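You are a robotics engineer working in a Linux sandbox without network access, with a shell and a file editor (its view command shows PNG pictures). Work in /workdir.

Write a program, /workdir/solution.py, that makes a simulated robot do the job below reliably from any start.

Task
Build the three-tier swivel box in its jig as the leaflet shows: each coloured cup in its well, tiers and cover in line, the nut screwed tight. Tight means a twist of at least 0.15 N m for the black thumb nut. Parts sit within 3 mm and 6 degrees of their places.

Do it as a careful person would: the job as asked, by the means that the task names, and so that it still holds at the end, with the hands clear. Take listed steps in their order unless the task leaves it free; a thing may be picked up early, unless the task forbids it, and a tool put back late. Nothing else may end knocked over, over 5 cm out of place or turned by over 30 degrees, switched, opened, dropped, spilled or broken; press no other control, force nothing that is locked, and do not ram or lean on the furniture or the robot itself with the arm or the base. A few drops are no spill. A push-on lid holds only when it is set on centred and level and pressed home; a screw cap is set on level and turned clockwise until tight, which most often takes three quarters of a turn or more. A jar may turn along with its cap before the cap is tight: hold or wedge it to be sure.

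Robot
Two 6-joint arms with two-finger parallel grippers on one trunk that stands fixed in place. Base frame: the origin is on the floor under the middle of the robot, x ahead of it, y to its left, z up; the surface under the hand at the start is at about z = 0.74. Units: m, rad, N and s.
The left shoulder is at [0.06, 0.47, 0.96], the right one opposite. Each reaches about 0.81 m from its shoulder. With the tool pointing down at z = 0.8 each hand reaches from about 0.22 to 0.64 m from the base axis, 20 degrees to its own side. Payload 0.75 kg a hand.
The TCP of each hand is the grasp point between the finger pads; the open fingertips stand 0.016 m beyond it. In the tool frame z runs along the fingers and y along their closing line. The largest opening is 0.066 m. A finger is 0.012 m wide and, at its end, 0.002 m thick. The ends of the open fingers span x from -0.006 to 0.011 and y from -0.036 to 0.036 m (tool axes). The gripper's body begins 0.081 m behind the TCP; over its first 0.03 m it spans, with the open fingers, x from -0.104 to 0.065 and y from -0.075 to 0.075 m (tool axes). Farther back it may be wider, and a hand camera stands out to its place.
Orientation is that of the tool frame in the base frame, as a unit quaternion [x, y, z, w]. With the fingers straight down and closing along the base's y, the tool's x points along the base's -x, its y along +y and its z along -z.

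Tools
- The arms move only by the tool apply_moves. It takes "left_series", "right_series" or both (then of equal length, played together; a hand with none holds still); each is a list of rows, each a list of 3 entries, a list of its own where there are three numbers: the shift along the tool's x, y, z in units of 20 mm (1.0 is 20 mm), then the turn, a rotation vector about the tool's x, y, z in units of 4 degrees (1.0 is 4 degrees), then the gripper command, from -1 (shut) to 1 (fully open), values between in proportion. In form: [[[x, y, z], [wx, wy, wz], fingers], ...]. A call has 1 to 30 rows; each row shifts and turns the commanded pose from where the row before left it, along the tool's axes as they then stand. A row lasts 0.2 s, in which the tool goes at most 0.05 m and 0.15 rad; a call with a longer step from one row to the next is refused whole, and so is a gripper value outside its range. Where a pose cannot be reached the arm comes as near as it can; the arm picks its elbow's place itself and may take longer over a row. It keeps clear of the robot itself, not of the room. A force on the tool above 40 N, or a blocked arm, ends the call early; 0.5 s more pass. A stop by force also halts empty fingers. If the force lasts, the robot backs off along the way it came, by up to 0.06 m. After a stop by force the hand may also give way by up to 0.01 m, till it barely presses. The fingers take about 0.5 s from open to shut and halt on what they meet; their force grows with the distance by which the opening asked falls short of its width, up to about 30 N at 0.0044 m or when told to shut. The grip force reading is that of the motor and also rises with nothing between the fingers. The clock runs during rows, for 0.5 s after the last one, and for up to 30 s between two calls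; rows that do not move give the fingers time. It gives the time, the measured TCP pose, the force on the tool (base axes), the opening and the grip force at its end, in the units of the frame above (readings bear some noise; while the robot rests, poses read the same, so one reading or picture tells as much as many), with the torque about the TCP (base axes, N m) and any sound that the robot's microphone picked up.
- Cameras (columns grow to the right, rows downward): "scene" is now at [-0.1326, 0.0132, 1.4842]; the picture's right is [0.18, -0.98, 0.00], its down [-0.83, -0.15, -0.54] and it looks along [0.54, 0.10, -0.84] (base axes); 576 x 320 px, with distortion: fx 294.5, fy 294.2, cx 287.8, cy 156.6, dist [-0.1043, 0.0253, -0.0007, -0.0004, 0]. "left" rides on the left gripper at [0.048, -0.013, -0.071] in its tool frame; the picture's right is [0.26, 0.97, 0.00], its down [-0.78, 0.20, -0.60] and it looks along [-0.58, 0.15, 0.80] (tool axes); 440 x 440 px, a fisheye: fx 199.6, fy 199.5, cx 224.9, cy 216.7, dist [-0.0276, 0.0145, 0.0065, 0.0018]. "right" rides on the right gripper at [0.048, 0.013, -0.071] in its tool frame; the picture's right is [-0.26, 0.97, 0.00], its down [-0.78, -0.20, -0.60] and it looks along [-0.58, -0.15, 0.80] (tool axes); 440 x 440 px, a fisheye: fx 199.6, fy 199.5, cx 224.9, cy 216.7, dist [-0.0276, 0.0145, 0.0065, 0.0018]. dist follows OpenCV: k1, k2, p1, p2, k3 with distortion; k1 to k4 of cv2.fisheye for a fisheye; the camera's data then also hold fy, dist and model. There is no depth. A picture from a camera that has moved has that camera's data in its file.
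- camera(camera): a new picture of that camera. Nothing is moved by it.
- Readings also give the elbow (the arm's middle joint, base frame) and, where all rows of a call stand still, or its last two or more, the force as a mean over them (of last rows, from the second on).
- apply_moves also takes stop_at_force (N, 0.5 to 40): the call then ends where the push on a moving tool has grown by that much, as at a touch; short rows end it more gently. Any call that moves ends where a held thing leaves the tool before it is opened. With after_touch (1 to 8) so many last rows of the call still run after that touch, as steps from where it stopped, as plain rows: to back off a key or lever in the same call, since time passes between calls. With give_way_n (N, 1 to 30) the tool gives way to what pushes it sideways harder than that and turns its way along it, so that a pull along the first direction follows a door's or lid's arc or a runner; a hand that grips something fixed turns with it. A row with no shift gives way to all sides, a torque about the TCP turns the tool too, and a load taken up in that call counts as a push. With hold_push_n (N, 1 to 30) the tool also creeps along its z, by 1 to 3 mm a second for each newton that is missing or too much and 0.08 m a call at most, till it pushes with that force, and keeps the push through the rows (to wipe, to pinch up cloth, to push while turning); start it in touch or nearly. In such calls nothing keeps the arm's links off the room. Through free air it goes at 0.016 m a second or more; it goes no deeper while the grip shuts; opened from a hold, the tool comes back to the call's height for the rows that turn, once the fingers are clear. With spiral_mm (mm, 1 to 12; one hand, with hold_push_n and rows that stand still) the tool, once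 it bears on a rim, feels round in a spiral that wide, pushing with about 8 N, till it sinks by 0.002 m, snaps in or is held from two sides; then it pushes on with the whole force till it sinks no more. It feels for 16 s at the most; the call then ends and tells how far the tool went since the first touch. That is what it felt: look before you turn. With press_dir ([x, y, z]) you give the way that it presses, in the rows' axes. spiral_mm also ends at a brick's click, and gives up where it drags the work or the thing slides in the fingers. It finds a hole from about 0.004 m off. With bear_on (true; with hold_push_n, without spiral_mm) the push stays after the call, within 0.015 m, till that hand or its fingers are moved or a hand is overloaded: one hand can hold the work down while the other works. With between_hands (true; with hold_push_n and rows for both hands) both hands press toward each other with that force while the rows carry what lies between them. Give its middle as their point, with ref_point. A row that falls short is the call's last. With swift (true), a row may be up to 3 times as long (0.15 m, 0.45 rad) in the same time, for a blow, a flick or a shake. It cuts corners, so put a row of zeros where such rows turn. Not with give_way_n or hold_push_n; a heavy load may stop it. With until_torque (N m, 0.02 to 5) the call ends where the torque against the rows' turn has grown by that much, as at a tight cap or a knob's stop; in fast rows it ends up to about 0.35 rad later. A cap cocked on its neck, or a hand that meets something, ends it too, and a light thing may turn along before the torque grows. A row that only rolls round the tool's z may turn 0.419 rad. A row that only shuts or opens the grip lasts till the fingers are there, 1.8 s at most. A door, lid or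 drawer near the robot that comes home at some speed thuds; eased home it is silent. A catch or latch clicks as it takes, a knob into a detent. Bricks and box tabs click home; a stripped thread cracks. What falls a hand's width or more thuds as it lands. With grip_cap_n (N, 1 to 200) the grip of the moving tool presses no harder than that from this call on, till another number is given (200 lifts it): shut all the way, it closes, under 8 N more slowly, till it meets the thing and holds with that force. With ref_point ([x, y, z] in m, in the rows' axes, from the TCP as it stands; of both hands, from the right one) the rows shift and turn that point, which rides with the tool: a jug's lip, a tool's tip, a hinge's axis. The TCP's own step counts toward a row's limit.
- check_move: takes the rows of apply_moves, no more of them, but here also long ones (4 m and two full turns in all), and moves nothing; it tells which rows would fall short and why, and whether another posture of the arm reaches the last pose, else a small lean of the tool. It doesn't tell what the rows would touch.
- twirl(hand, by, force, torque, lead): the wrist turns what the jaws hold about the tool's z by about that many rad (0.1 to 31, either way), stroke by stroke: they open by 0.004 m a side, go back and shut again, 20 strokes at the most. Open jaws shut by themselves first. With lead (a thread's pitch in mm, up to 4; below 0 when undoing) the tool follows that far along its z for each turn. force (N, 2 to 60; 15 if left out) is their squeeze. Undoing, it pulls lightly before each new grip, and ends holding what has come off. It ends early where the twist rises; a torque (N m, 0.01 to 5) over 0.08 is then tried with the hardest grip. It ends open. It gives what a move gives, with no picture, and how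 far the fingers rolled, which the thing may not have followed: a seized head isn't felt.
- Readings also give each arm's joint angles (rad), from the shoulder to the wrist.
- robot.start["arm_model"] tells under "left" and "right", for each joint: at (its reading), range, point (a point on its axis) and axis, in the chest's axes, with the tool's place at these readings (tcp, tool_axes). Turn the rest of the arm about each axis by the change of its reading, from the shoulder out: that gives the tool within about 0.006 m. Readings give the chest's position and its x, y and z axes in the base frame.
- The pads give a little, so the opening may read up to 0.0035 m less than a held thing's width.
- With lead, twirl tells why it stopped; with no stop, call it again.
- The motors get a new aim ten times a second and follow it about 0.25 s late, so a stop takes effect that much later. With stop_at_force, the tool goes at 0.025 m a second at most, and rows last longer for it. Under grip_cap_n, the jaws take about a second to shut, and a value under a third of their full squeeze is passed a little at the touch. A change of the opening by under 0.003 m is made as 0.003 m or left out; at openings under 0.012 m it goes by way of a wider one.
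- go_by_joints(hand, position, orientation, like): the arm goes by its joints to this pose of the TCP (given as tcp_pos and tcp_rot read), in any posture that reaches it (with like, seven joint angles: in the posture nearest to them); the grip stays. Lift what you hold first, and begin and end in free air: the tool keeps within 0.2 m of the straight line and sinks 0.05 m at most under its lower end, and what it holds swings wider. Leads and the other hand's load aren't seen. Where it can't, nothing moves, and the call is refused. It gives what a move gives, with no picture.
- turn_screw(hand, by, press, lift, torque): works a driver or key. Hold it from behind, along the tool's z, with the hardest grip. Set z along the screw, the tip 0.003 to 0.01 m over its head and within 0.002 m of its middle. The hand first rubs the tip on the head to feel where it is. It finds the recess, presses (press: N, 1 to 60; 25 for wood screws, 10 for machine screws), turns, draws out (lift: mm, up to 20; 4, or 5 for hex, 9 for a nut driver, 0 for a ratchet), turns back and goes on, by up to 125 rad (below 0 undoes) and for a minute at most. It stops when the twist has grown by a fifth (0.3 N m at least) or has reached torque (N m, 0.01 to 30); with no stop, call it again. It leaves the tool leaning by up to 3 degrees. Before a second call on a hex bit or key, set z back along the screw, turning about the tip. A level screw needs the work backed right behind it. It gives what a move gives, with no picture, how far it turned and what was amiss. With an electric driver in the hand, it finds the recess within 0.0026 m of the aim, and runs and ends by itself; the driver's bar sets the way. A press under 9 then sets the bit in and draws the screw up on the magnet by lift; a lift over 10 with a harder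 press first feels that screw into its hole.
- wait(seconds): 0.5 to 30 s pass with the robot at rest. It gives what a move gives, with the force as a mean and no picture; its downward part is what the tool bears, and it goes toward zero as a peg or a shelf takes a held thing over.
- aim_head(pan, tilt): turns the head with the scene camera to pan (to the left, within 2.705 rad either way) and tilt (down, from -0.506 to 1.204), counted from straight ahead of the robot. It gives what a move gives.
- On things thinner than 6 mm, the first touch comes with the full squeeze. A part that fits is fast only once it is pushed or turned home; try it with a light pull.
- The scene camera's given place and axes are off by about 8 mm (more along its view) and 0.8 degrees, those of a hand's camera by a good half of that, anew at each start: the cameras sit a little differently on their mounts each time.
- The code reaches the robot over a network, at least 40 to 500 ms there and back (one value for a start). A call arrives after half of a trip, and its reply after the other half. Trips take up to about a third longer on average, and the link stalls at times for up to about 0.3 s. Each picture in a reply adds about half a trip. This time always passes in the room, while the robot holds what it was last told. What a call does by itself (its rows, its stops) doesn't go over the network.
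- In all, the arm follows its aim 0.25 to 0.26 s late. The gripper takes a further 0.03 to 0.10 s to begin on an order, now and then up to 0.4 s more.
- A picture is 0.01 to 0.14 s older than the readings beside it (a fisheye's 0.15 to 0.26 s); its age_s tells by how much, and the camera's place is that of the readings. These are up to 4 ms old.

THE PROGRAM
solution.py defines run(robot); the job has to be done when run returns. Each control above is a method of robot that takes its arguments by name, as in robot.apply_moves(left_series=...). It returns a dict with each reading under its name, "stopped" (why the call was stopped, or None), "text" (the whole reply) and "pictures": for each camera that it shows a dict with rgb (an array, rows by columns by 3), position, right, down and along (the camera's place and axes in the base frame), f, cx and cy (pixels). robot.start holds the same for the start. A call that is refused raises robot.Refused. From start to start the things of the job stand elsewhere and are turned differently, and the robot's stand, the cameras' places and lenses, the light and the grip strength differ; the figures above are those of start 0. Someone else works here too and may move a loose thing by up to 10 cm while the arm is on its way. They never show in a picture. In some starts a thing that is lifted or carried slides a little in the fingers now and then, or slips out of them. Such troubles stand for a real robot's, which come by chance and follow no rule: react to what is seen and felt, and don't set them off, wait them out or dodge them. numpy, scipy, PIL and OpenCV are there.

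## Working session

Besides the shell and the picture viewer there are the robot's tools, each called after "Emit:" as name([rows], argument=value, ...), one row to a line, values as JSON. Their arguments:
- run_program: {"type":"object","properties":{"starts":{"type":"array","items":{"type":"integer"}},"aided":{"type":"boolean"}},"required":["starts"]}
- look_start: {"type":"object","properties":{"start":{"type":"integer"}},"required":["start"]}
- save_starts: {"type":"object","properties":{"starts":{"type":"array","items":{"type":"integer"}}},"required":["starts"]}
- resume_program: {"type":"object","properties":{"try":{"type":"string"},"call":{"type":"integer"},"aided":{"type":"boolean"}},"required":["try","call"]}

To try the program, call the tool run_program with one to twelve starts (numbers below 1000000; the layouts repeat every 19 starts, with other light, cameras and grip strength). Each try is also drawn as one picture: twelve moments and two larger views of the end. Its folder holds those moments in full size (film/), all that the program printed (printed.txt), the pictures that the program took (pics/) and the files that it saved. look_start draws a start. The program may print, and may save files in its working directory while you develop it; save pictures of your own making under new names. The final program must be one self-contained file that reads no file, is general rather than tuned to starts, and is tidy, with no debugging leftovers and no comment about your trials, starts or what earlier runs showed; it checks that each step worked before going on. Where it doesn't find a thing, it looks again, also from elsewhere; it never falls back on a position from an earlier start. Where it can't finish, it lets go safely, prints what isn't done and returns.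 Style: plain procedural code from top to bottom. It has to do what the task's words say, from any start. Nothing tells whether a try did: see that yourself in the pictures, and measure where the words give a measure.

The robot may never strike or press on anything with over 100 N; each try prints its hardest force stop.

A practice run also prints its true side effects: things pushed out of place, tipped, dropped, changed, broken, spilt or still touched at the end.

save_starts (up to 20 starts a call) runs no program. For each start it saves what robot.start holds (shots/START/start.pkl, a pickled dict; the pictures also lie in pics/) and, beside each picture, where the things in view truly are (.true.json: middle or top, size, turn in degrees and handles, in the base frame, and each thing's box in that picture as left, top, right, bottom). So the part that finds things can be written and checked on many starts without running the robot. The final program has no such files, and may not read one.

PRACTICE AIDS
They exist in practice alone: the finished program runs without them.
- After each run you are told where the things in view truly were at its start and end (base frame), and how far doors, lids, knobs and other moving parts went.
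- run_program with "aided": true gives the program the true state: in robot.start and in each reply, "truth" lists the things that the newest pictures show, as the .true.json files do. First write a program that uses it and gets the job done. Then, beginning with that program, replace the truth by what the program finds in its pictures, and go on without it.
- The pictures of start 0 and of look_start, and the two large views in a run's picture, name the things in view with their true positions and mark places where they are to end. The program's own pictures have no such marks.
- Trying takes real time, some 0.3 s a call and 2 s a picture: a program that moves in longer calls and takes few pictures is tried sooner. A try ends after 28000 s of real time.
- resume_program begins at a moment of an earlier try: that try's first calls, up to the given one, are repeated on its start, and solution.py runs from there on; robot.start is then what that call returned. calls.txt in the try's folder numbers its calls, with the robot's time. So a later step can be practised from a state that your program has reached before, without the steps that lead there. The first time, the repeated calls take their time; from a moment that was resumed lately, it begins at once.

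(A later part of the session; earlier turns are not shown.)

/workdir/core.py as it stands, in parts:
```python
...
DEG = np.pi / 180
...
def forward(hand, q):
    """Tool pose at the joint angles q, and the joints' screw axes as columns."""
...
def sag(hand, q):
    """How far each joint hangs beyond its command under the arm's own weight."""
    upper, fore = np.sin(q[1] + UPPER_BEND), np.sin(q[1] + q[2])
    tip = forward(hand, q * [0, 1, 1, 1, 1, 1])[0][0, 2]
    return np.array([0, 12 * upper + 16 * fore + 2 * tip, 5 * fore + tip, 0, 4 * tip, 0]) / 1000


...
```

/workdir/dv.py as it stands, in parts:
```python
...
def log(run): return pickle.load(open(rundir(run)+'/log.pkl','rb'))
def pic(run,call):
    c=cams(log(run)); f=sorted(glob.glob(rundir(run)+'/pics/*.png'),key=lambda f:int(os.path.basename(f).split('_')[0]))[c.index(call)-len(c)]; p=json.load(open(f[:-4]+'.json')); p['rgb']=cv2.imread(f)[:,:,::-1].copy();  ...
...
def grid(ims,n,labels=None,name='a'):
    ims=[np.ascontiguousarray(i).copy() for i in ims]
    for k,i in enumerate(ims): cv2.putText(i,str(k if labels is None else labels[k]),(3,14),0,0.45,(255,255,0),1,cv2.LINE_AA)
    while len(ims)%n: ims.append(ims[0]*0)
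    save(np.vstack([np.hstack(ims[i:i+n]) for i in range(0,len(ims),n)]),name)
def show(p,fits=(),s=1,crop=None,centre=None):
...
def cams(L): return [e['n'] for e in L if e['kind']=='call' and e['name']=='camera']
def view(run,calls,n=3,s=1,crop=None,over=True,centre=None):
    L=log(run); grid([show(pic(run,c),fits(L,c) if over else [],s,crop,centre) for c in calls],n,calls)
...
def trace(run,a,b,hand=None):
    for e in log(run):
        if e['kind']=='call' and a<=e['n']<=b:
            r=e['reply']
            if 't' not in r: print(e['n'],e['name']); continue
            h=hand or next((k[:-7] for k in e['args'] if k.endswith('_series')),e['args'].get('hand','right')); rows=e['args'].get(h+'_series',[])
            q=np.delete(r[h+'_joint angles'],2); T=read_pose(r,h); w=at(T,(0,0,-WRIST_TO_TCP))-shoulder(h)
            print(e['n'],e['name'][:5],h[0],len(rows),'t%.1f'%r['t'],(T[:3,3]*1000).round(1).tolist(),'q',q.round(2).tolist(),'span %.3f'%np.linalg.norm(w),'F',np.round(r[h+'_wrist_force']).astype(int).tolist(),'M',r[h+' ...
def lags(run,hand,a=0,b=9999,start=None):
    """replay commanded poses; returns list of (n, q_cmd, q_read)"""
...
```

```bash
cd /workdir; cat >> dv.py <<'EOF'
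f1=lambda v,k=1000: np.round(np.asarray(v)*k,1).tolist()
def story(run,a=0,b=9999,kinds=None):
    o=''
    for e in log(run):
        if not a<=e.get('n',0)<=b or (kinds and e['kind'] not in kinds): continue
        k=e['kind']
        if k=='leg': g=e['leg']; o+='\n%d %s %s %s t%.0f c%.1f:'%(e['n'],e['name'],g['hand'][0],'' if g['final'] else 'STAGE',-np.arcsin((g['to']@g['grasp'])[2,0])/DEG,g['cost'])
        elif k=='part': o+=' p%.2f/%.1f,%.1f'%(e['score'],np.hypot(*e['moved'][:2])*1000,e['moved'][2]*1000)
        elif k=='grasp': o+=' G%s'%f1(e['miss'])
        elif k=='lined': o+=' L@%d%s%s'%(e['n'],''.join('yn'[not s] for s in e['seen']),f1(e['miss']))
        elif k=='dip': o+=' dip%.1f%s'%(e['sunk']*1000,f1(e['miss'][:2]))
        elif k=='down': o+=' D@%d%s'%(e['n'],f1(e['miss']))
        elif k=='say': o+=' '+e['what']
    print(o.replace(', ',','))
def truth_at(run,n,name=None):
    t=None
    for e in log(run):
        if e['kind']=='call' and e['n']<=n and e['reply'].get('truth'): t=e['reply']['truth']
    t=t['things'] if isinstance(t,dict) else t
    return [(x['name'][-9:],x['centre'],x['yaw'],x['tilt']) for x in t if name is None or name in x['name']]
def text(run,n): return [e['text'] for e in log(run) if e['kind']=='call' and e['n']==n][0]
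EOF
python -c "
from dv import *
for r in ('013_start190','013_start194'): story(r)
print(text('013_start194',112)[:700])
"
```

```text
38 red cup r  t24 c1.0: p0.28/3.7,0.1
47 red cup r  t24 c1.0: p0.89/1.2,0.9 p0.84/0.2,0.0 p0.81/0.2,-0.2 G[0.5,-0.1,0.2] L@64yy[-0.4,-0.7,-4.8]
68 yellow cup l  t40 c4.3: p0.66/1.4,0.3 p0.63/0.9,-0.2 p0.74/0.3,0.6 G[-0.9,-0.9,-0.5] L@83yy[-0.6,0.6,-2.5]
87 pale tier l STAGE t15 c4.6: p0.88/0.9,0.5 p0.82/0.2,-0.3 p0.82/0.6,-0.1 G[-0.8,-0.8,-0.8]
102 pale tier r  t12 c1.0: p0.88/3.2,-0.7 p0.86/0.5,-0.5 p0.85/0.4,-0.1 G[0.7,0.3,-2.1] L@125yy[-0.1,0.8,-1.3] dip0.8[3.4,1.2] L@131yy[-0.5,0.2,-0.7] dip7.0[0.0,-0.5] D@133[0.0,-0.7,-0.3]
137 green cup r  t16 c1.0: p0.87/0.6,0.1 p0.85/0.1,0.2 p0.84/0.2,-0.1 G[1.1,0.9,1.5] L@150yy[-1.1,-0.2,-4.4]
154 orange cup r  t16 c0.8: p0.85/1.3,1.3 p0.84/1.1,0.5 p0.81/0.8,-0.9 G[-0.2,-0.7,-1.2] L@169yy[-0.1,-1.1,-1.4]
173 dark tier r  t12 c1.4: p0.86/1.9,0.8 p0.79/0.2,-0.3 p0.75/0.4,0.4 G[-0.1,1.5,-4.9] L@194yy[2.2,1.4,3.3] dip11.7[-1.2,-1.4] D@196[-0.4,1.2,-1.2]
200 blue cup l  t32 c2.9: p0.88/1.1,0.3 p0.81/0.2,-0.2 p0.72/0.1,-0.0 G[0.4,0.2,-1.1] L@216yy[0.1,-0.4,-1.0]
220 purple cup r  t16 c0.6: p0.87/1.0,-0.0 p0.84/0.3,0.3 p0.83/0.1,-0.3 G[0.1,-0.8,-0.6] L@235yy[-0.5,-0.8,-5.0]
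239 cover r  t12 c1.2: p0.88/0.7,-0.4 p0.88/0.4,-0.8 p0.87/0.5,-0.3 G[0.4,0.2,0.5] L@256yy[0.3,0.3,-2.9] dip6.5[1.0,-0.6] D@258[1.1,0.4,3.3] D@259[0.8,0.5,1.6] D@260[-0.3,0.8,0.4]
264 collar r  t8 c1.5: p0.68/0.2,-0.0 p0.65/0.3,-0.1 p0.63/0.4,-0.3 G[2.3,0.2,-0.5] L@284yy[0.2,0.3,-3.8] dip7.4[-0.6,0.5] D@286[0.0,-0.4,-0.2]
290 nut r  t8 c0.2: p0.78/0.7,-0.5 p0.68/0.5,-0.7 p0.59/0.7,-0.2
303 nut r  t8 c0.2: p0.82/0.2,-0.5 p0.73/0.5,-0.8 p0.59/0.4,-0.3
316 nut r  t8 c0.2: p0.81/0.2,-0.5 p0.71/0.9,-0.7 p0.62/0.4,-0.0 G[-0.7,-0.0,0.3] L@336yy[0.0,-0.1,-3.8] dip1.2[0.1,0.6]

38 red cup l  t24 c1.1: p0.86/2.2,0.3 p0.84/0.1,-0.1 p0.81/0.3,-0.0 G[0.6,-0.3,-0.1] L@54yy[0.8,-0.0,-3.1]
58 yellow cup l  t32 c2.0: p0.81/2.2,-0.1 p0.81/0.3,0.1 p0.78/0.5,0.4 G[1.9,-0.7,-0.8] L@73yy[-0.1,0.8,-1.5]
77 pale tier l STAGE t0 c9.2: p0.78/1.7,0.7 p0.67/0.1,-0.1 p0.67/0.4,-0.2 G[1.4,0.3,-1.3]
93 pale tier r  t48 c6.0: p0.87/1.6,1.1 p0.83/0.5,0.4 p0.79/0.5,0.0 G[-0.1,1.4,0.5] L@110yy[-0.2,0.3,0.2] dip8.9[-0.1,-0.5] D@112[4.1,5.7,42.1] D@113[4.2,8.2,37.6] D@114[4.5,8.7,36.5]
118 green cup l  t32 c2.4: p0.84/1.3,0.9 p0.79/0.3,0.2 p0.72/0.7,0.3 G[0.4,-0.5,-2.5] L@139yn[17.1,13.0,27.3]
143 orange cup l  t32 c2.0: p0.82/1.3,1.4 p0.82/0.2,0.1 p0.81/0.3,0.2 G[1.0,-0.2,-0.9] L@156yy[-0.1,0.1,-1.1]
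160 dark tier r  t48 c5.4: p0.83/1.1,0.3 p0.81/0.7,0.7 p0.76/0.1,-0.0 G[0.5,-0.5,0.2] L@183yy[1.6,-0.4,-5.9] dip6.7[-1.0,0.2] D@185[-0.0,1.8,2.4] D@186[0.7,1.7,-2.2]
190 blue cup l  t24 c1.3: p0.86/5.3,0.5 p0.85/0.4,0.1 p0.81/0.2,-0.2 G[1.9,-0.1,-0.2] L@205yy[0.4,-0.4,1.1]
209 purple cup l  t32 c2.0: p0.86/2.1,0.5 p0.81/0.5,-0.0 p0.79/0.2,0.0 G[0.6,-0.9,-0.5] L@223yy[-0.3,-0.9,-1.9]
227 cover r STAGE t0 c8.1: p0.90/0.5,-0.3 p0.90/0.4,-0.0 p0.90/0.2,-0.4 G[-1.3,-0.5,-0.7]
245 cover r  t48 c4.9: p0.88/1.5,-0.2 p0.87/0.4,0.2 p0.86/0.7,0.1 G[0.8,0.3,-0.4] L@260yy[-0.0,-0.5,0.5] dip0.9[2.2,0.3] L@266yy[-0.0,-0.3,1.1] dip8.8[0.5,-1.0] D@268[0.8,0.0,-0.0]
272 collar l  t48 c6.5: p0.82/1.5,0.1 p0.77/0.6,0.4 p0.72/0.3,0.3 G[1.7,-1.2,-0.4] L@294yy[-0.2,0.0,-0.6] dip1.7[1.1,-3.2] L@305yn[0.2,0.2,-0.8] dip2.0[0.2,-1.6] L@317yy[-0.1,0.4,-0.9] dip8.5[-0.2,-0.1] D@319[2.3,-1.0,8.8] D@320[2.4,-2.8,7.9] D@321[1.6,-4.6,7.2]
325 nut r  t32 c2.1: p0.79/3.3,-0.6 p0.68/0.2,0.3 p0.74/0.5,0.4 G[1.0,1.0,0.7] L@347yy[0.3,1.0,-1.6] dip1.9[1.1,2.6]
t: 203.3
left_tcp_pos: [0.2614, 0.4242, 1.0487]
left_tcp_rot: [0.011, 1.0, 0.0, 0.018]
left_wrist_force: [-0.4, 1.0, -2.5]
left_ft_torque: [-0.14, -0.24, 0.0]
left_gripper_width: 0.0584
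left_grip_force: 0.0
left_joint angles: [0.232, -0.531, 0.0, 2.103, -0.009, 1.534, 0.209]
left_elbow: [-0.0382, 0.493, 1.249]
right_tcp_pos: [0.5556, -0.0284, 0.8341]
right_tcp_rot: [-0.596, 0.636, 0.336, 0.356]
right_wrist_force: [-2.0, -1.3, 0.9]
right_ft_torque: [0.14, -0.02, -0.27]
right_gripper_width: 0.0492
right_grip_force: 33.1
right_joint angles: [0.51, 1.011, 0.0, 1.012, 1.216, 0.873, -1.726]
right_elbow: [0.3089, -0.3301, 1.0689]
right joints allow a turn about the tool's z of: [4.712, -1.222]
ches
```

```bash
cd /workdir; cat >> dv.py <<'EOF'
def incs(run,hand,a,b):
    Z=lags(run,hand)
    for p,c in zip(Z,Z[1:]):
        if a<=c[0]<=b: print(c[0],c[3],'cmd',np.round((c[1]-p[1])*1000).astype(int),'got',np.round((c[2]-p[2])*1000).astype(int),'lag',np.round((c[2]-c[1]-sag(hand,c[2]))*1000).astype(int),'d',f1(forward(hand,c[2])[0][:3,3]-forward(hand,p[2])[0][:3,3]))
EOF
python -c "
from dv import *
incs('013_start190','right',114,133); print(); incs('013_start190','right',184,196); print(); incs('013_start194','left',284,321)
trace('013_start194',108,116)
"
```

```text
114 5 cmd [  0 -77 -15   0  45   1] got [  0 -34   0   0  36   0] lag [  1  14   9 -12  -6   1] d [-0.4, -0.2, 17.8]
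116 17 cmd [ -416    19  -311   180   440 -1012] got [ -414   -28  -321   183   445 -1013] lag [  3 -36  -2  -9  -1   0] d [153.7, -116.7, 106.8]
118 6 cmd [ -1  21  15 -11 -26  -2] got [ -2  21  10  -5 -20  -3] lag [  2 -35  -8  -4   4  -1] d [1.1, -2.0, -15.0]
120 2 cmd [ 0  0 -6  5  5  0] got [ 0  1 -1  0  2  3] lag [  2 -33  -2  -9   1   2] d [-0.2, -0.2, -0.5]
121 2 cmd [ 6  0  2  0 -4 -2] got [ 3  5 -5  0  6 -1] lag [ -1 -28  -9  -9  12   3] d [-1.5, 1.0, -1.5]
122 2 cmd [-7  0  0  0 -5 -1] got [ -2   0   2   0 -12  -4] lag [  4 -28  -6  -9   5  -1] d [2.0, 0.1, -0.6]
123 2 cmd [ 0  0  0  1 11  8] got [-1  0  2  2  7  4] lag [  3 -28  -5  -7   1  -5] d [-1.4, -1.0, -0.7]
124 2 cmd [  5   0   0  -6 -12  -8] got [ 1  0  0 -7 -2  3] lag [ -1 -28  -5  -8  11   6] d [0.9, -0.6, -0.2]
125 2 cmd [ 0  0  0 10 -3 -4] got [  0   1  -4   9   0 -10] lag [ -1 -27  -8  -9  14   0] d [-0.2, 1.9, 1.0]
126 6 cmd [  0  11  26  -7 -35   0] got [ -2   3   4  -2 -21   0] lag [ -3 -36 -30  -5  28   0] d [3.1, 0.3, -2.6]
128 5 cmd [  1 -68 -51  -4  67  18] got [  2 -19 -23  -5  42  12] lag [-2 13 -3 -5  3 -6] d [-1.2, 0.0, 16.7]
130 6 cmd [ -6  51  40  10 -33 -12] got [ -2   6  33   8 -29  -5] lag [  2 -31  -9  -7   6   1] d [-2.7, -1.6, -13.2]
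132 6 cmd [  0  14  10   0 -26  -8] got [ -1  11  11   2 -24  -9] lag [  1 -34  -8  -6   8   0] d [0.9, 0.1, -9.5]
133 14 cmd [   1   97   57   14 -151  -34] got [   0   96   56   12 -147  -35] lag [  0 -35  -9  -8  11   0] d [0.2, -0.3, -68.4]

185 17 cmd [ 405  -75 -114   76  -55 1637] got [ 402 -109 -141   71  -37 1642] lag [ -4 -26 -23  -4  15  -1] d [-40.0, 226.3, 97.0]
187 5 cmd [  3 -32  32   1 -37  -4] got [  4  -1  36  -3 -39   0] lag [ -3   5 -18  -8  14   3] d [-2.2, 0.2, -10.1]
189 2 cmd [-6  0 -4  2  0 -2] got [ 0 -1  1  1 -3 -3] lag [  2   5 -13  -9  11   2] d [0.2, 0.3, 0.2]
190 2 cmd [ 0  0  0  1 -1  7] got [-1  0  0  4  0  0] lag [  1   4 -13  -6  11  -5] d [0.1, 0.1, 0.4]
191 2 cmd [ 5  0  0 -8  0  1] got [ 1 -1  1 -2 -2  1] lag [ -2   4 -12  -1  10  -4] d [-0.0, 0.3, -0.0]
192 2 cmd [ 0  0  0 -1  6  0] got [ 2  0  0 -7  9  6] lag [  0   4 -12  -6  13   2] d [-1.3, -1.1, -0.1]
193 2 cmd [ -4   0   0  10 -15  -5] got [-1  0 -1  7 -9 -6] lag [  3   3 -14  -9  18   0] d [1.3, 2.0, 0.8]
194 2 cmd [-2  0  8  0 -7 -1] got [ -2  -1   3   0 -12   2] lag [  3   2 -18 -10  13   4] d [2.0, 0.0, -0.3]
195 7 cmd [  0  60  12   2 -14  -9] got [ -1  20  22   4 -20  -5] lag [  2 -37  -8  -8   6   7] d [-3.0, -2.4, -17.7]
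196 10 cmd [   0   54   58    9 -110  -23] got [   2   51   48    8 -106  -25] lag [  4 -40 -17  -9  11   5] d [-0.5, 1.3, -41.7]

285 1 cmd [0 0 0 0 0 0] got [ 0  1  0  2  0 -5] lag [  6 -35  -3  16  -2  -9] d [-0.1, -0.2, -0.3]
286 5 cmd [  0 -86  31 -33  15  43] got [  1 -42  24 -30  17  43] lag [  6   9 -10  19   1  -9] d [-2.6, -0.0, 16.1]
288 16 cmd [ 240 -114  -35 -165   84  213] got [ 238 -163  -29 -183   86  224] lag [  4 -40  -4   1   3   2] d [-89.0, -130.9, 102.7]
290 6 cmd [  0  22  13  48 -21 -46] got [  0  20   8  54 -19 -56] lag [  4 -42  -9   8   4  -8] d [-1.0, -2.3, -11.5]
292 2 cmd [  0   0  -6 -18  13  21] got [  0   0   2 -21   0  28] lag [  5 -42  -1   4  -9  -1] d [-0.1, 1.8, -2.6]
293 2 cmd [  2   0   0  10 -12 -14] got [  0   1  -1   9   0 -16] lag [  2 -41  -2   3   3  -3] d [-0.2, -0.7, 0.2]
294 2 cmd [ 1  0  0  1 -3  8] got [ 1  1  0  0 -2  7] lag [  3 -40  -2   2   4  -3] d [-0.1, -0.5, -0.5]
295 6 cmd [ -1  22 -20  12  -4 -27] got [  2  16 -12  15  -9 -23] lag [  6 -46   5   5   0   0] d [1.1, -3.1, -4.3]
297 5 cmd [ -5 -81   1 -52  40  66] got [ -2 -38   0 -56  36  67] lag [ 8 -3  4  1 -4  2] d [-1.4, 3.5, 19.1]
299 6 cmd [ -2  61  10  54 -30 -61] got [ -4  24  -3  44 -16 -51] lag [  7 -40  -9  -9  10  11] d [2.3, -1.1, -10.3]
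301 2 cmd [  6   0   1 -12  11  14] got [ 2  1  6  4 -3 -3] lag [  3 -40  -4   6  -5  -5] d [-1.4, -0.2, -2.4]
302 2 cmd [ 0  0  3 -4 -8  4] got [ 1  0  1 -7  0  8] lag [  4 -40  -7   4   3  -2] d [-0.6, 0.1, -0.9]
303 2 cmd [-4  0  1 -1  0  1] got [0 0 1 0 0 0] lag [  8 -40  -7   5   3  -2] d [-0.2, 0.2, -0.4]
304 2 cmd [-1  0  0 -1  0  1] got [-2  1  0  0  0  0] lag [  7 -40  -7   6   3  -3] d [0.9, 0.9, -0.3]
305 2 cmd [ 5  0  0 -1  0  1] got [ 1  1  1  0 -2  0] lag [  3 -39  -6   8   1  -4] d [-0.3, -0.1, -0.9]
306 6 cmd [  0  17   5  24 -15 -31] got [  2   8   4  21 -14 -22] lag [  4 -49  -6   5   2   6] d [-0.3, -1.6, -4.3]
308 5 cmd [ -5 -82 -27 -52  40  66] got [ -2 -30 -16 -55  35  57] lag [ 8  3  4  2 -3 -3] d [0.7, 1.2, 19.9]
310 6 cmd [  1  66  18  21 -21 -24] got [ -1  21   8  16 -17 -14] lag [  6 -42  -7  -3   2   7] d [0.1, 1.2, -15.0]
312 2 cmd [ -14    0   31  152  -22 -120] got [ -12    0   28  152  -19 -122] lag [  8 -41  -9  -3   4   5] d [1.4, -1.8, 2.3]
313 2 cmd [ -5   5  28  86 -11 -89] got [ -3   4  23  75  -9 -77] lag [  9 -42 -14 -14   5  17] d [-1.8, -0.1, -5.1]
314 2 cmd [ -4   2  18  59  -7 -63] got [ -6   4  17  63  -5 -71] lag [  8 -40 -15 -10   8   9] d [0.0, 1.2, -3.4]
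315 2 cmd [  0   0  12  38  -7 -38] got [  0   0  18  49 -11 -46] lag [  8 -41 -10   2   3   1] d [-1.2, -0.3, -2.4]
316 2 cmd [ -1   0   5  20  -2 -25] got [ -1   1   4  26   0 -34] lag [  8 -39 -11   8   6  -8] d [-0.0, -0.4, 0.0]
317 2 cmd [ -1   0   6  13  -4 -12] got [-1  0  7 10 -5  0] lag [  8 -39 -10   5   4   4] d [0.0, 1.0, -2.2]
318 7 cmd [  0  20   9  57 -13 -72] got [  2  17  12  58 -18 -74] lag [ 10 -42  -7   6  -1   2] d [-0.5, -0.3, -10.9]
319 4 cmd [ -1  21 -16  28  -1 -33] got [ -3   9  -7  33   2 -38] lag [  8 -54   2  12   1  -3] d [2.1, -1.0, -0.2]
320 5 cmd [  6   8   1  10  -7 -12] got [  2   7  -6  11   0 -11] lag [  3 -56  -4  13   8  -2] d [0.0, -1.8, -1.0]
321 6 cmd [  0  12  10  14  -3 -17] got [  2   4   0  19   0 -17] lag [  5 -64 -14  18  11  -2] d [-0.9, -1.6, -0.8]
108 camera
109 apply r 2 t197.6 [550.6, -30.6, 870.5] q [0.52, 0.92, 1.03, 1.11, 0.89, -1.61] span 0.553 F [-14, -8, 3] M [-0.18, -0.2, -0.17] w 0.0492 
110 apply r 2 t198.6 [551.3, -31.6, 871.4] q [0.51, 0.92, 1.03, 1.11, 0.9, -1.6] span 0.554 F [-22, -10, 2] M [0.02, -0.19, -0.39] w 0.0492 
111 apply r 6 t200.4 [551.4, -32.6, 859.1] q [0.51, 0.94, 1.04, 1.13, 0.89, -1.63] span 0.553 F [6, 3, 4] M [-0.05, 0.19, 0.37] w 0.0492 
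112 apply r 14 t203.3 [555.6, -28.4, 834.1] q [0.51, 1.01, 1.01, 1.22, 0.87, -1.73] span 0.556 F [-2, -1, 1] M [0.14, -0.02, -0.27] w 0.0492 STOP
113 apply r 10 t205.5 [555.4, -26.0, 829.5] q [0.51, 1.02, 1.01, 1.23, 0.87, -1.75] span 0.557 F [9, 4, -2] M [-0.08, -0.11, -0.28] w 0.0492 STOP
114 apply r 11 t207.9 [555.7, -25.7, 828.2] q [0.51, 1.03, 1.0, 1.24, 0.87, -1.77] span 0.557 F [3, 0, 1] M [-0.19, -0.02, -0.29] w 0.0492 STOP
115 camera
116 apply r 1 t209.0 [555.9, -26.0, 828.8] q [0.51, 1.03, 1.0, 1.24, 0.87, -1.76] span 0.557 F [-7, -4, 2] M [0.02, -0.03, -0.05] w 0.0584 
```

```bash
cd /workdir; python -c "
from dv import *
r='013_start194'
print(cams(log(r))[25:60])
for n in (108,111,112,115,118): print(n,truth_at(r,n,'tier'))
print(text(r,112)[700:])
print(text(r,140)[-500:])
view(r,[106,108,115,118,138,322],3,1.3)
"
```

```text
[66, 69, 71, 77, 80, 82, 85, 88, 90, 97, 99, 101, 104, 106, 108, 115, 118, 123, 125, 128, 131, 133, 143, 146, 148, 150, 153, 155, 160, 165, 167, 170, 173, 175, 177]
108 [('pale tier', [0.55, 0.025, 0.864], -90.0, 8), ('dark tier', [0.632, -0.188, 0.751], -110.0, 0), ('ttom tier', [0.55, 0.03, 0.793], -90.0, 0)]
111 [('pale tier', [0.549, 0.026, 0.853], -90.0, 8), ('dark tier', [0.632, -0.188, 0.751], -110.0, 0), ('ttom tier', [0.55, 0.029, 0.794], -90.0, 1)]
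112 [('pale tier', [0.553, 0.03, 0.829], -90.0, 5), ('dark tier', [0.632, -0.188, 0.751], -110.0, 0), ('ttom tier', [0.552, 0.031, 0.794], -90.0, 2)]
115 [('pale tier', [0.553, 0.03, 0.828], -89.0, 6), ('dark tier', [0.632, -0.188, 0.751], -110.0, 0), ('ttom tier', [0.552, 0.031, 0.794], -90.0, 2)]
118 [('pale tier', [0.55, 0.028, 0.827], -90.0, 6), ('dark tier', [0.632, -0.188, 0.751], -110.0, 0), ('ttom tier', [0.55, 0.029, 0.795], -90.0, 2)]
t position: [-0.0003, -0.0001, 0.9598]
chest axes: [[1.0, 0.0, 0.0002], [0.0, 1.0, 0.0001], [-0.0002, -0.0001, 1.0]]
head pan, tilt: [0.002, 0.899]
stops so far: 1, the hardest at 40 N
stopped in row 12 (right hand): the force on the tool passed its limit at 40 N (the readings are from after the stop); the commanded pose is now the measured one
0.293, -0.628, 0.0, 2.161, 0.023, 1.56, 0.372]
right_elbow: [-0.0631, -0.507, 1.2379]
left joints allow a turn about the tool's z of: [3.84, -2.094]
chest position: [0.0, -0.0001, 0.9599]
chest axes: [[1.0, -0.0001, 0.0001], [0.0001, 1.0, -0.0001], [-0.0001, 0.0001, 1.0]]
head pan, tilt: [0.002, 0.899]
stops so far: 4, the hardest at 43 N
stopped in row 9 (left hand): the force on the tool passed its limit at 43 N (the readings are from after the stop); the commanded pose is now the measured oneTraceback (most recent call last):
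  File "<string>", line 8, in <module>
    view(r,[106,108,115,118,138,322],3,1.3)
    ~~~~^^^^^^^^^^^^^^^^^^^^^^^^^^^^^^^^^^^
  File "/workdir/dv.py", line 29, in view
    L=log(run); grid([show(pic(run,c),fits(L,c) if over else [],s,crop,centre) for c in calls],n,calls)
                           ~~~^^^^^^^
  File "/workdir/dv.py", line 9, in pic
    c=cams(log(run)); f=sorted(glob.glob(rundir(run)+'/pics/*.png'),key=lambda f:int(os.path.basename(f).split('_')[0]))[c.index(call)-len(c)]; p=json.load(open(f[:-4]+'.json')); p['rgb']=cv2.imread(f)[:,:,::-1].copy(); p['call']=call; p['name']=f.split('_')[-1][:-4]; return p
                                                                                                                         ~~~~~~~^^^^^^
ValueError: 138 is not in list
```

View /workdir/v/a.png

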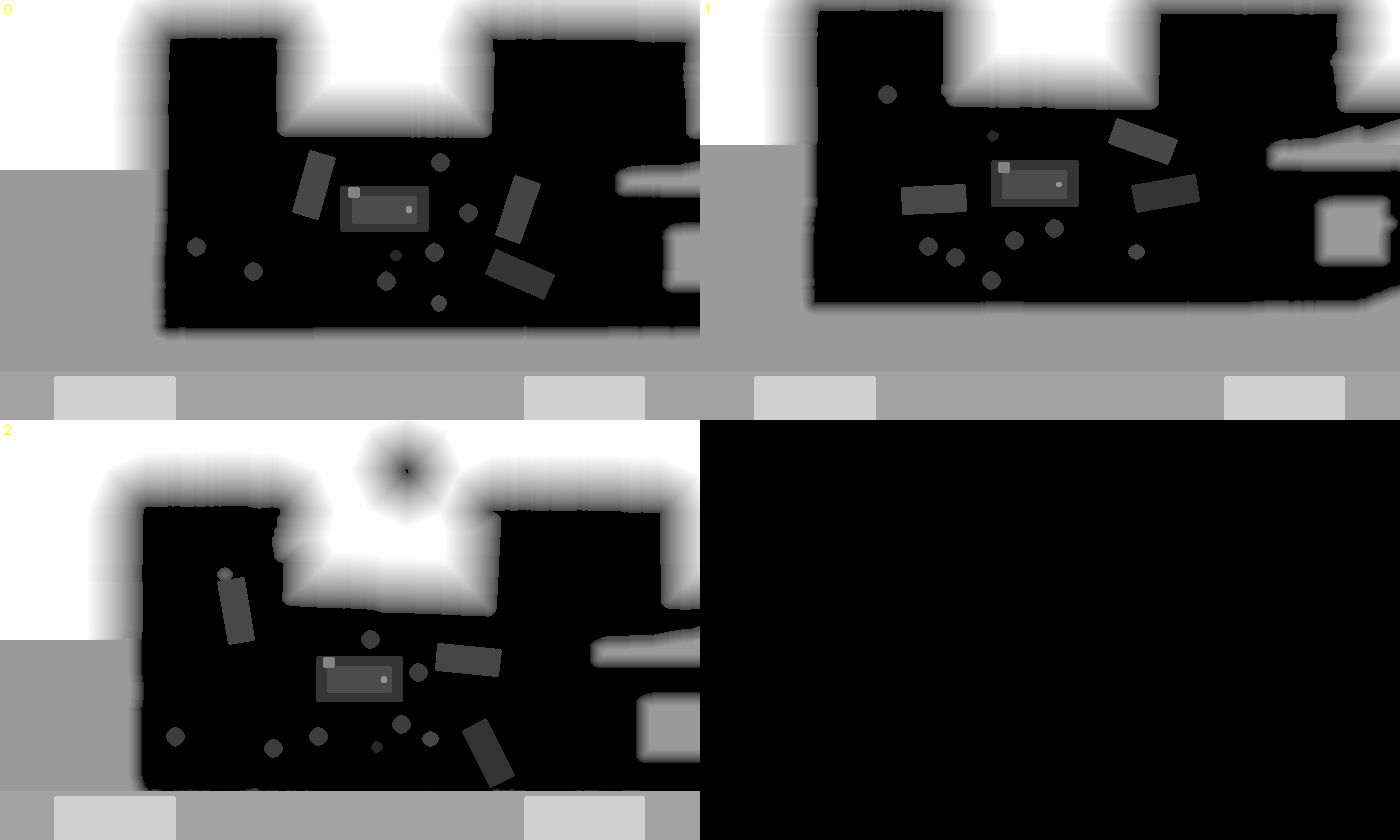

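```bash
cd /workdir; python -c "
from dv import *
for r,name,a,b in (('013_start194','pale',95,108),('013_start194','dark',160,186),('013_start194','cover',246,268),('013_start190','pale',104,133),('013_start190','dark',175,196),('013_start190','cover',240,260)):
    L=log(r); print(r,name)
    o=''
    for e in L:
        if a<=e.get('n',0)<=b:
            if e['kind']=='call' and e['name']=='camera': o+='\n  %d true %s'%(e['n'],[(t[1][2],t[3]) for t in truth_at(r,e['n'],name)])
            if e['kind']=='fit' and e['what'] in('tier','cover') and e['fit']:
                P=e['cam']@e['fit']['pose']; o+=' | %.2f n%d pitch %.1f roll %.1f'%(e['fit']['score'],len(e['fit']['points']),P[2,0]/DEG,P[2,1]/DEG)
    print(o)
view('013_start194',[101,104,106,108,115,118],3,1.3)
"
```

```text
013_start194 pale

  97 true [(0.751, 0)] | 0.87 n233 pitch -0.0 roll -0.2
  99 true [(0.751, 0)] | 0.83 n163 pitch 0.0 roll -0.2
  101 true [(0.751, 0)] | 0.79 n152 pitch 0.0 roll -0.2
  104 true [(0.77, 1)] | 0.57 n152 pitch -2.3 roll -0.2 | 0.89 n146 pitch 8.3 roll -0.9
  106 true [(0.874, 8)] | 0.85 n146 pitch 0.3 roll -0.4 | 0.84 n147 pitch 0.3 roll -0.5
  108 true [(0.864, 8)] | 0.85 n146 pitch 0.6 roll -0.1 | 0.84 n147 pitch 0.5 roll -0.2
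013_start194 dark

  160 true [(0.751, 0)]
  165 true [(0.751, 0)] | 0.83 n237 pitch -0.2 roll -0.1
  167 true [(0.751, 0)] | 0.81 n160 pitch 0.0 roll -0.1
  170 true [(0.751, 0)] | 0.76 n151 pitch 0.0 roll -0.0
  173 true [(0.77, 0)] | 0.76 n149 pitch 0.1 roll -0.6 | 0.84 n143 pitch 8.0 roll -0.2
  175 true [(0.878, 7)] | 0.84 n142 pitch 0.7 roll 0.1 | 0.86 n146 pitch 0.6 roll -0.5
  177 true [(0.867, 8)] | 0.85 n142 pitch 0.2 roll 0.5 | 0.84 n144 pitch 0.1 roll 0.2
013_start194 cover

  248 true [(0.746, 0)] | 0.88 n136 pitch -0.1 roll 0.0
  250 true [(0.746, 0)] | 0.87 n82 pitch -0.1 roll 0.0
  253 true [(0.746, 0)] | 0.86 n70 pitch -0.2 roll 0.0
  256 true [(0.764, 0)] | 0.85 n63 pitch -0.2 roll -0.0 | 0.86 n63 pitch -0.3 roll 0.1
  258 true [(0.868, 1)] | 0.79 n63 pitch -0.5 roll 0.5 | 0.81 n63 pitch -0.5 roll 0.6
  260 true [(0.851, 1)] | 0.80 n63 pitch -0.1 roll 0.2 | 0.82 n30 pitch -0.6 roll -0.1
  262 true [(0.847, 1)]
  264 true [(0.865, 1)] | 0.81 n62 pitch 0.3 roll 0.1 | 0.82 n63 pitch 0.2 roll 0.2
  266 true [(0.852, 0)] | 0.80 n63 pitch 0.0 roll -0.2 | 0.80 n63 pitch 0.0 roll -0.2
013_start190 pale

  106 true [(0.751, 0)] | 0.88 n241 pitch 0.2 roll 0.0
  108 true [(0.751, 0)] | 0.86 n241 pitch 0.2 roll -0.0
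  112 true [(0.751, 0)] | 0.85 n241 pitch 0.1 roll 0.0
  115 true [(0.77, 0)] | 0.84 n234 pitch -0.2 roll -0.3 | 0.84 n234 pitch -0.2 roll -0.4
  117 true [(0.873, 1)] | 0.84 n234 pitch -0.6 roll 0.2 | 0.84 n234 pitch -0.6 roll 0.2
  119 true [(0.858, 0)] | 0.83 n234 pitch 0.1 roll -0.1 | 0.83 n234 pitch 0.1 roll -0.1
  127 true [(0.853, 1)]
  129 true [(0.87, 1)] | 0.84 n234 pitch -0.1 roll 0.3 | 0.84 n234 pitch -0.0 roll 0.3
  131 true [(0.856, 0)] | 0.84 n234 pitch 0.0 roll -0.3 | 0.84 n234 pitch 0.0 roll -0.3
013_start190 dark

  176 true [(0.751, 0)] | 0.86 n241 pitch -0.1 roll -0.1
  178 true [(0.751, 0)] | 0.79 n241 pitch -0.0 roll -0.1
  181 true [(0.751, 0)] | 0.75 n241 pitch -0.0 roll -0.1
  184 true [(0.77, 0)] | 0.76 n240 pitch -0.0 roll -0.3 | 0.77 n240 pitch 0.0 roll -0.5
  186 true [(0.869, 0)] | 0.73 n241 pitch 0.1 roll -0.2 | 0.73 n241 pitch 0.1 roll -0.3
  188 true [(0.86, 0)] | 0.73 n241 pitch 0.2 roll -0.1 | 0.73 n241 pitch 0.2 roll -0.2
013_start190 cover

  242 true [(0.746, 0)] | 0.88 n137 pitch 0.1 roll 0.0
  244 true [(0.746, 0)] | 0.88 n137 pitch -0.0 roll 0.0
  247 true [(0.746, 0)] | 0.87 n137 pitch 0.0 roll -0.0
  250 true [(0.766, 0)] | 0.88 n124 pitch -0.4 roll -1.0 | 0.88 n124 pitch -0.4 roll -0.8
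  252 true [(0.858, 1)] | 0.86 n124 pitch 0.5 roll -0.0 | 0.86 n124 pitch 0.5 roll 0.1
  254 true [(0.848, 1)] | 0.86 n124 pitch 0.5 roll -0.5 | 0.86 n124 pitch 0.5 roll -0.2
```

View /workdir/v/a.png

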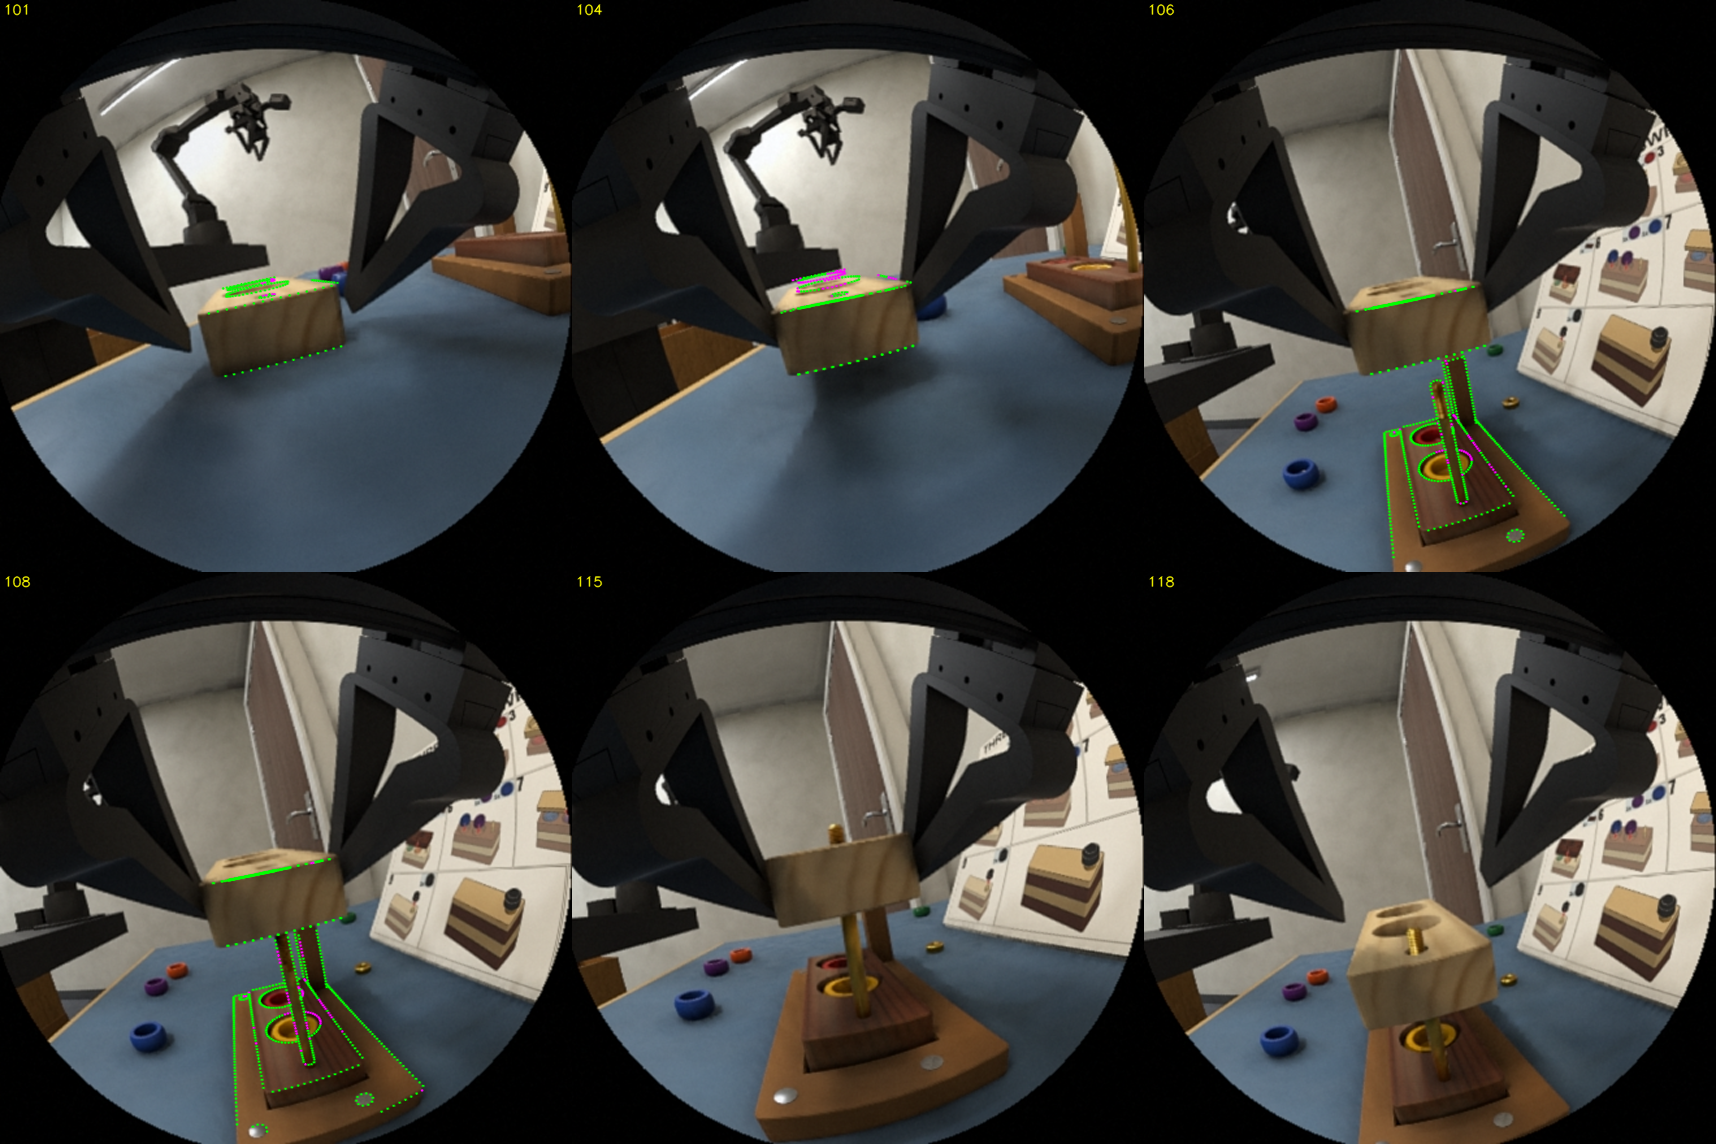

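```bash
cd /workdir; python -c "
from dv import *
def near(run,name,k=0):
    L=log(run); n=[e['n'] for e in L if e['kind']=='leg' and e['name']==name][-1]
    return [c for c in cams(L) if c>n][k]
ims=[];lab=[]
for run,name,k in (('013_start190','nut',1),('013_start194','nut',2),('013_start194','nut',5),('013_start190','collar',2),('013_start194','collar',2),('013_start194','collar',5),('013_start190','yellow cup',2),('013_start190','red cup',2)):
    c=near(run,name,k); L=log(run); f=[e['fit'] for e in L if e['kind']=='fit' and e['call']==c and e['what']!='jig'][:1]
    s=4 if 'col' not in name else 6
    ims.append(show(pic(run,c),f,s,400)); lab.append(f'{name} {c}')
grid(ims,4,lab)
"
```

```text
(no output)
```

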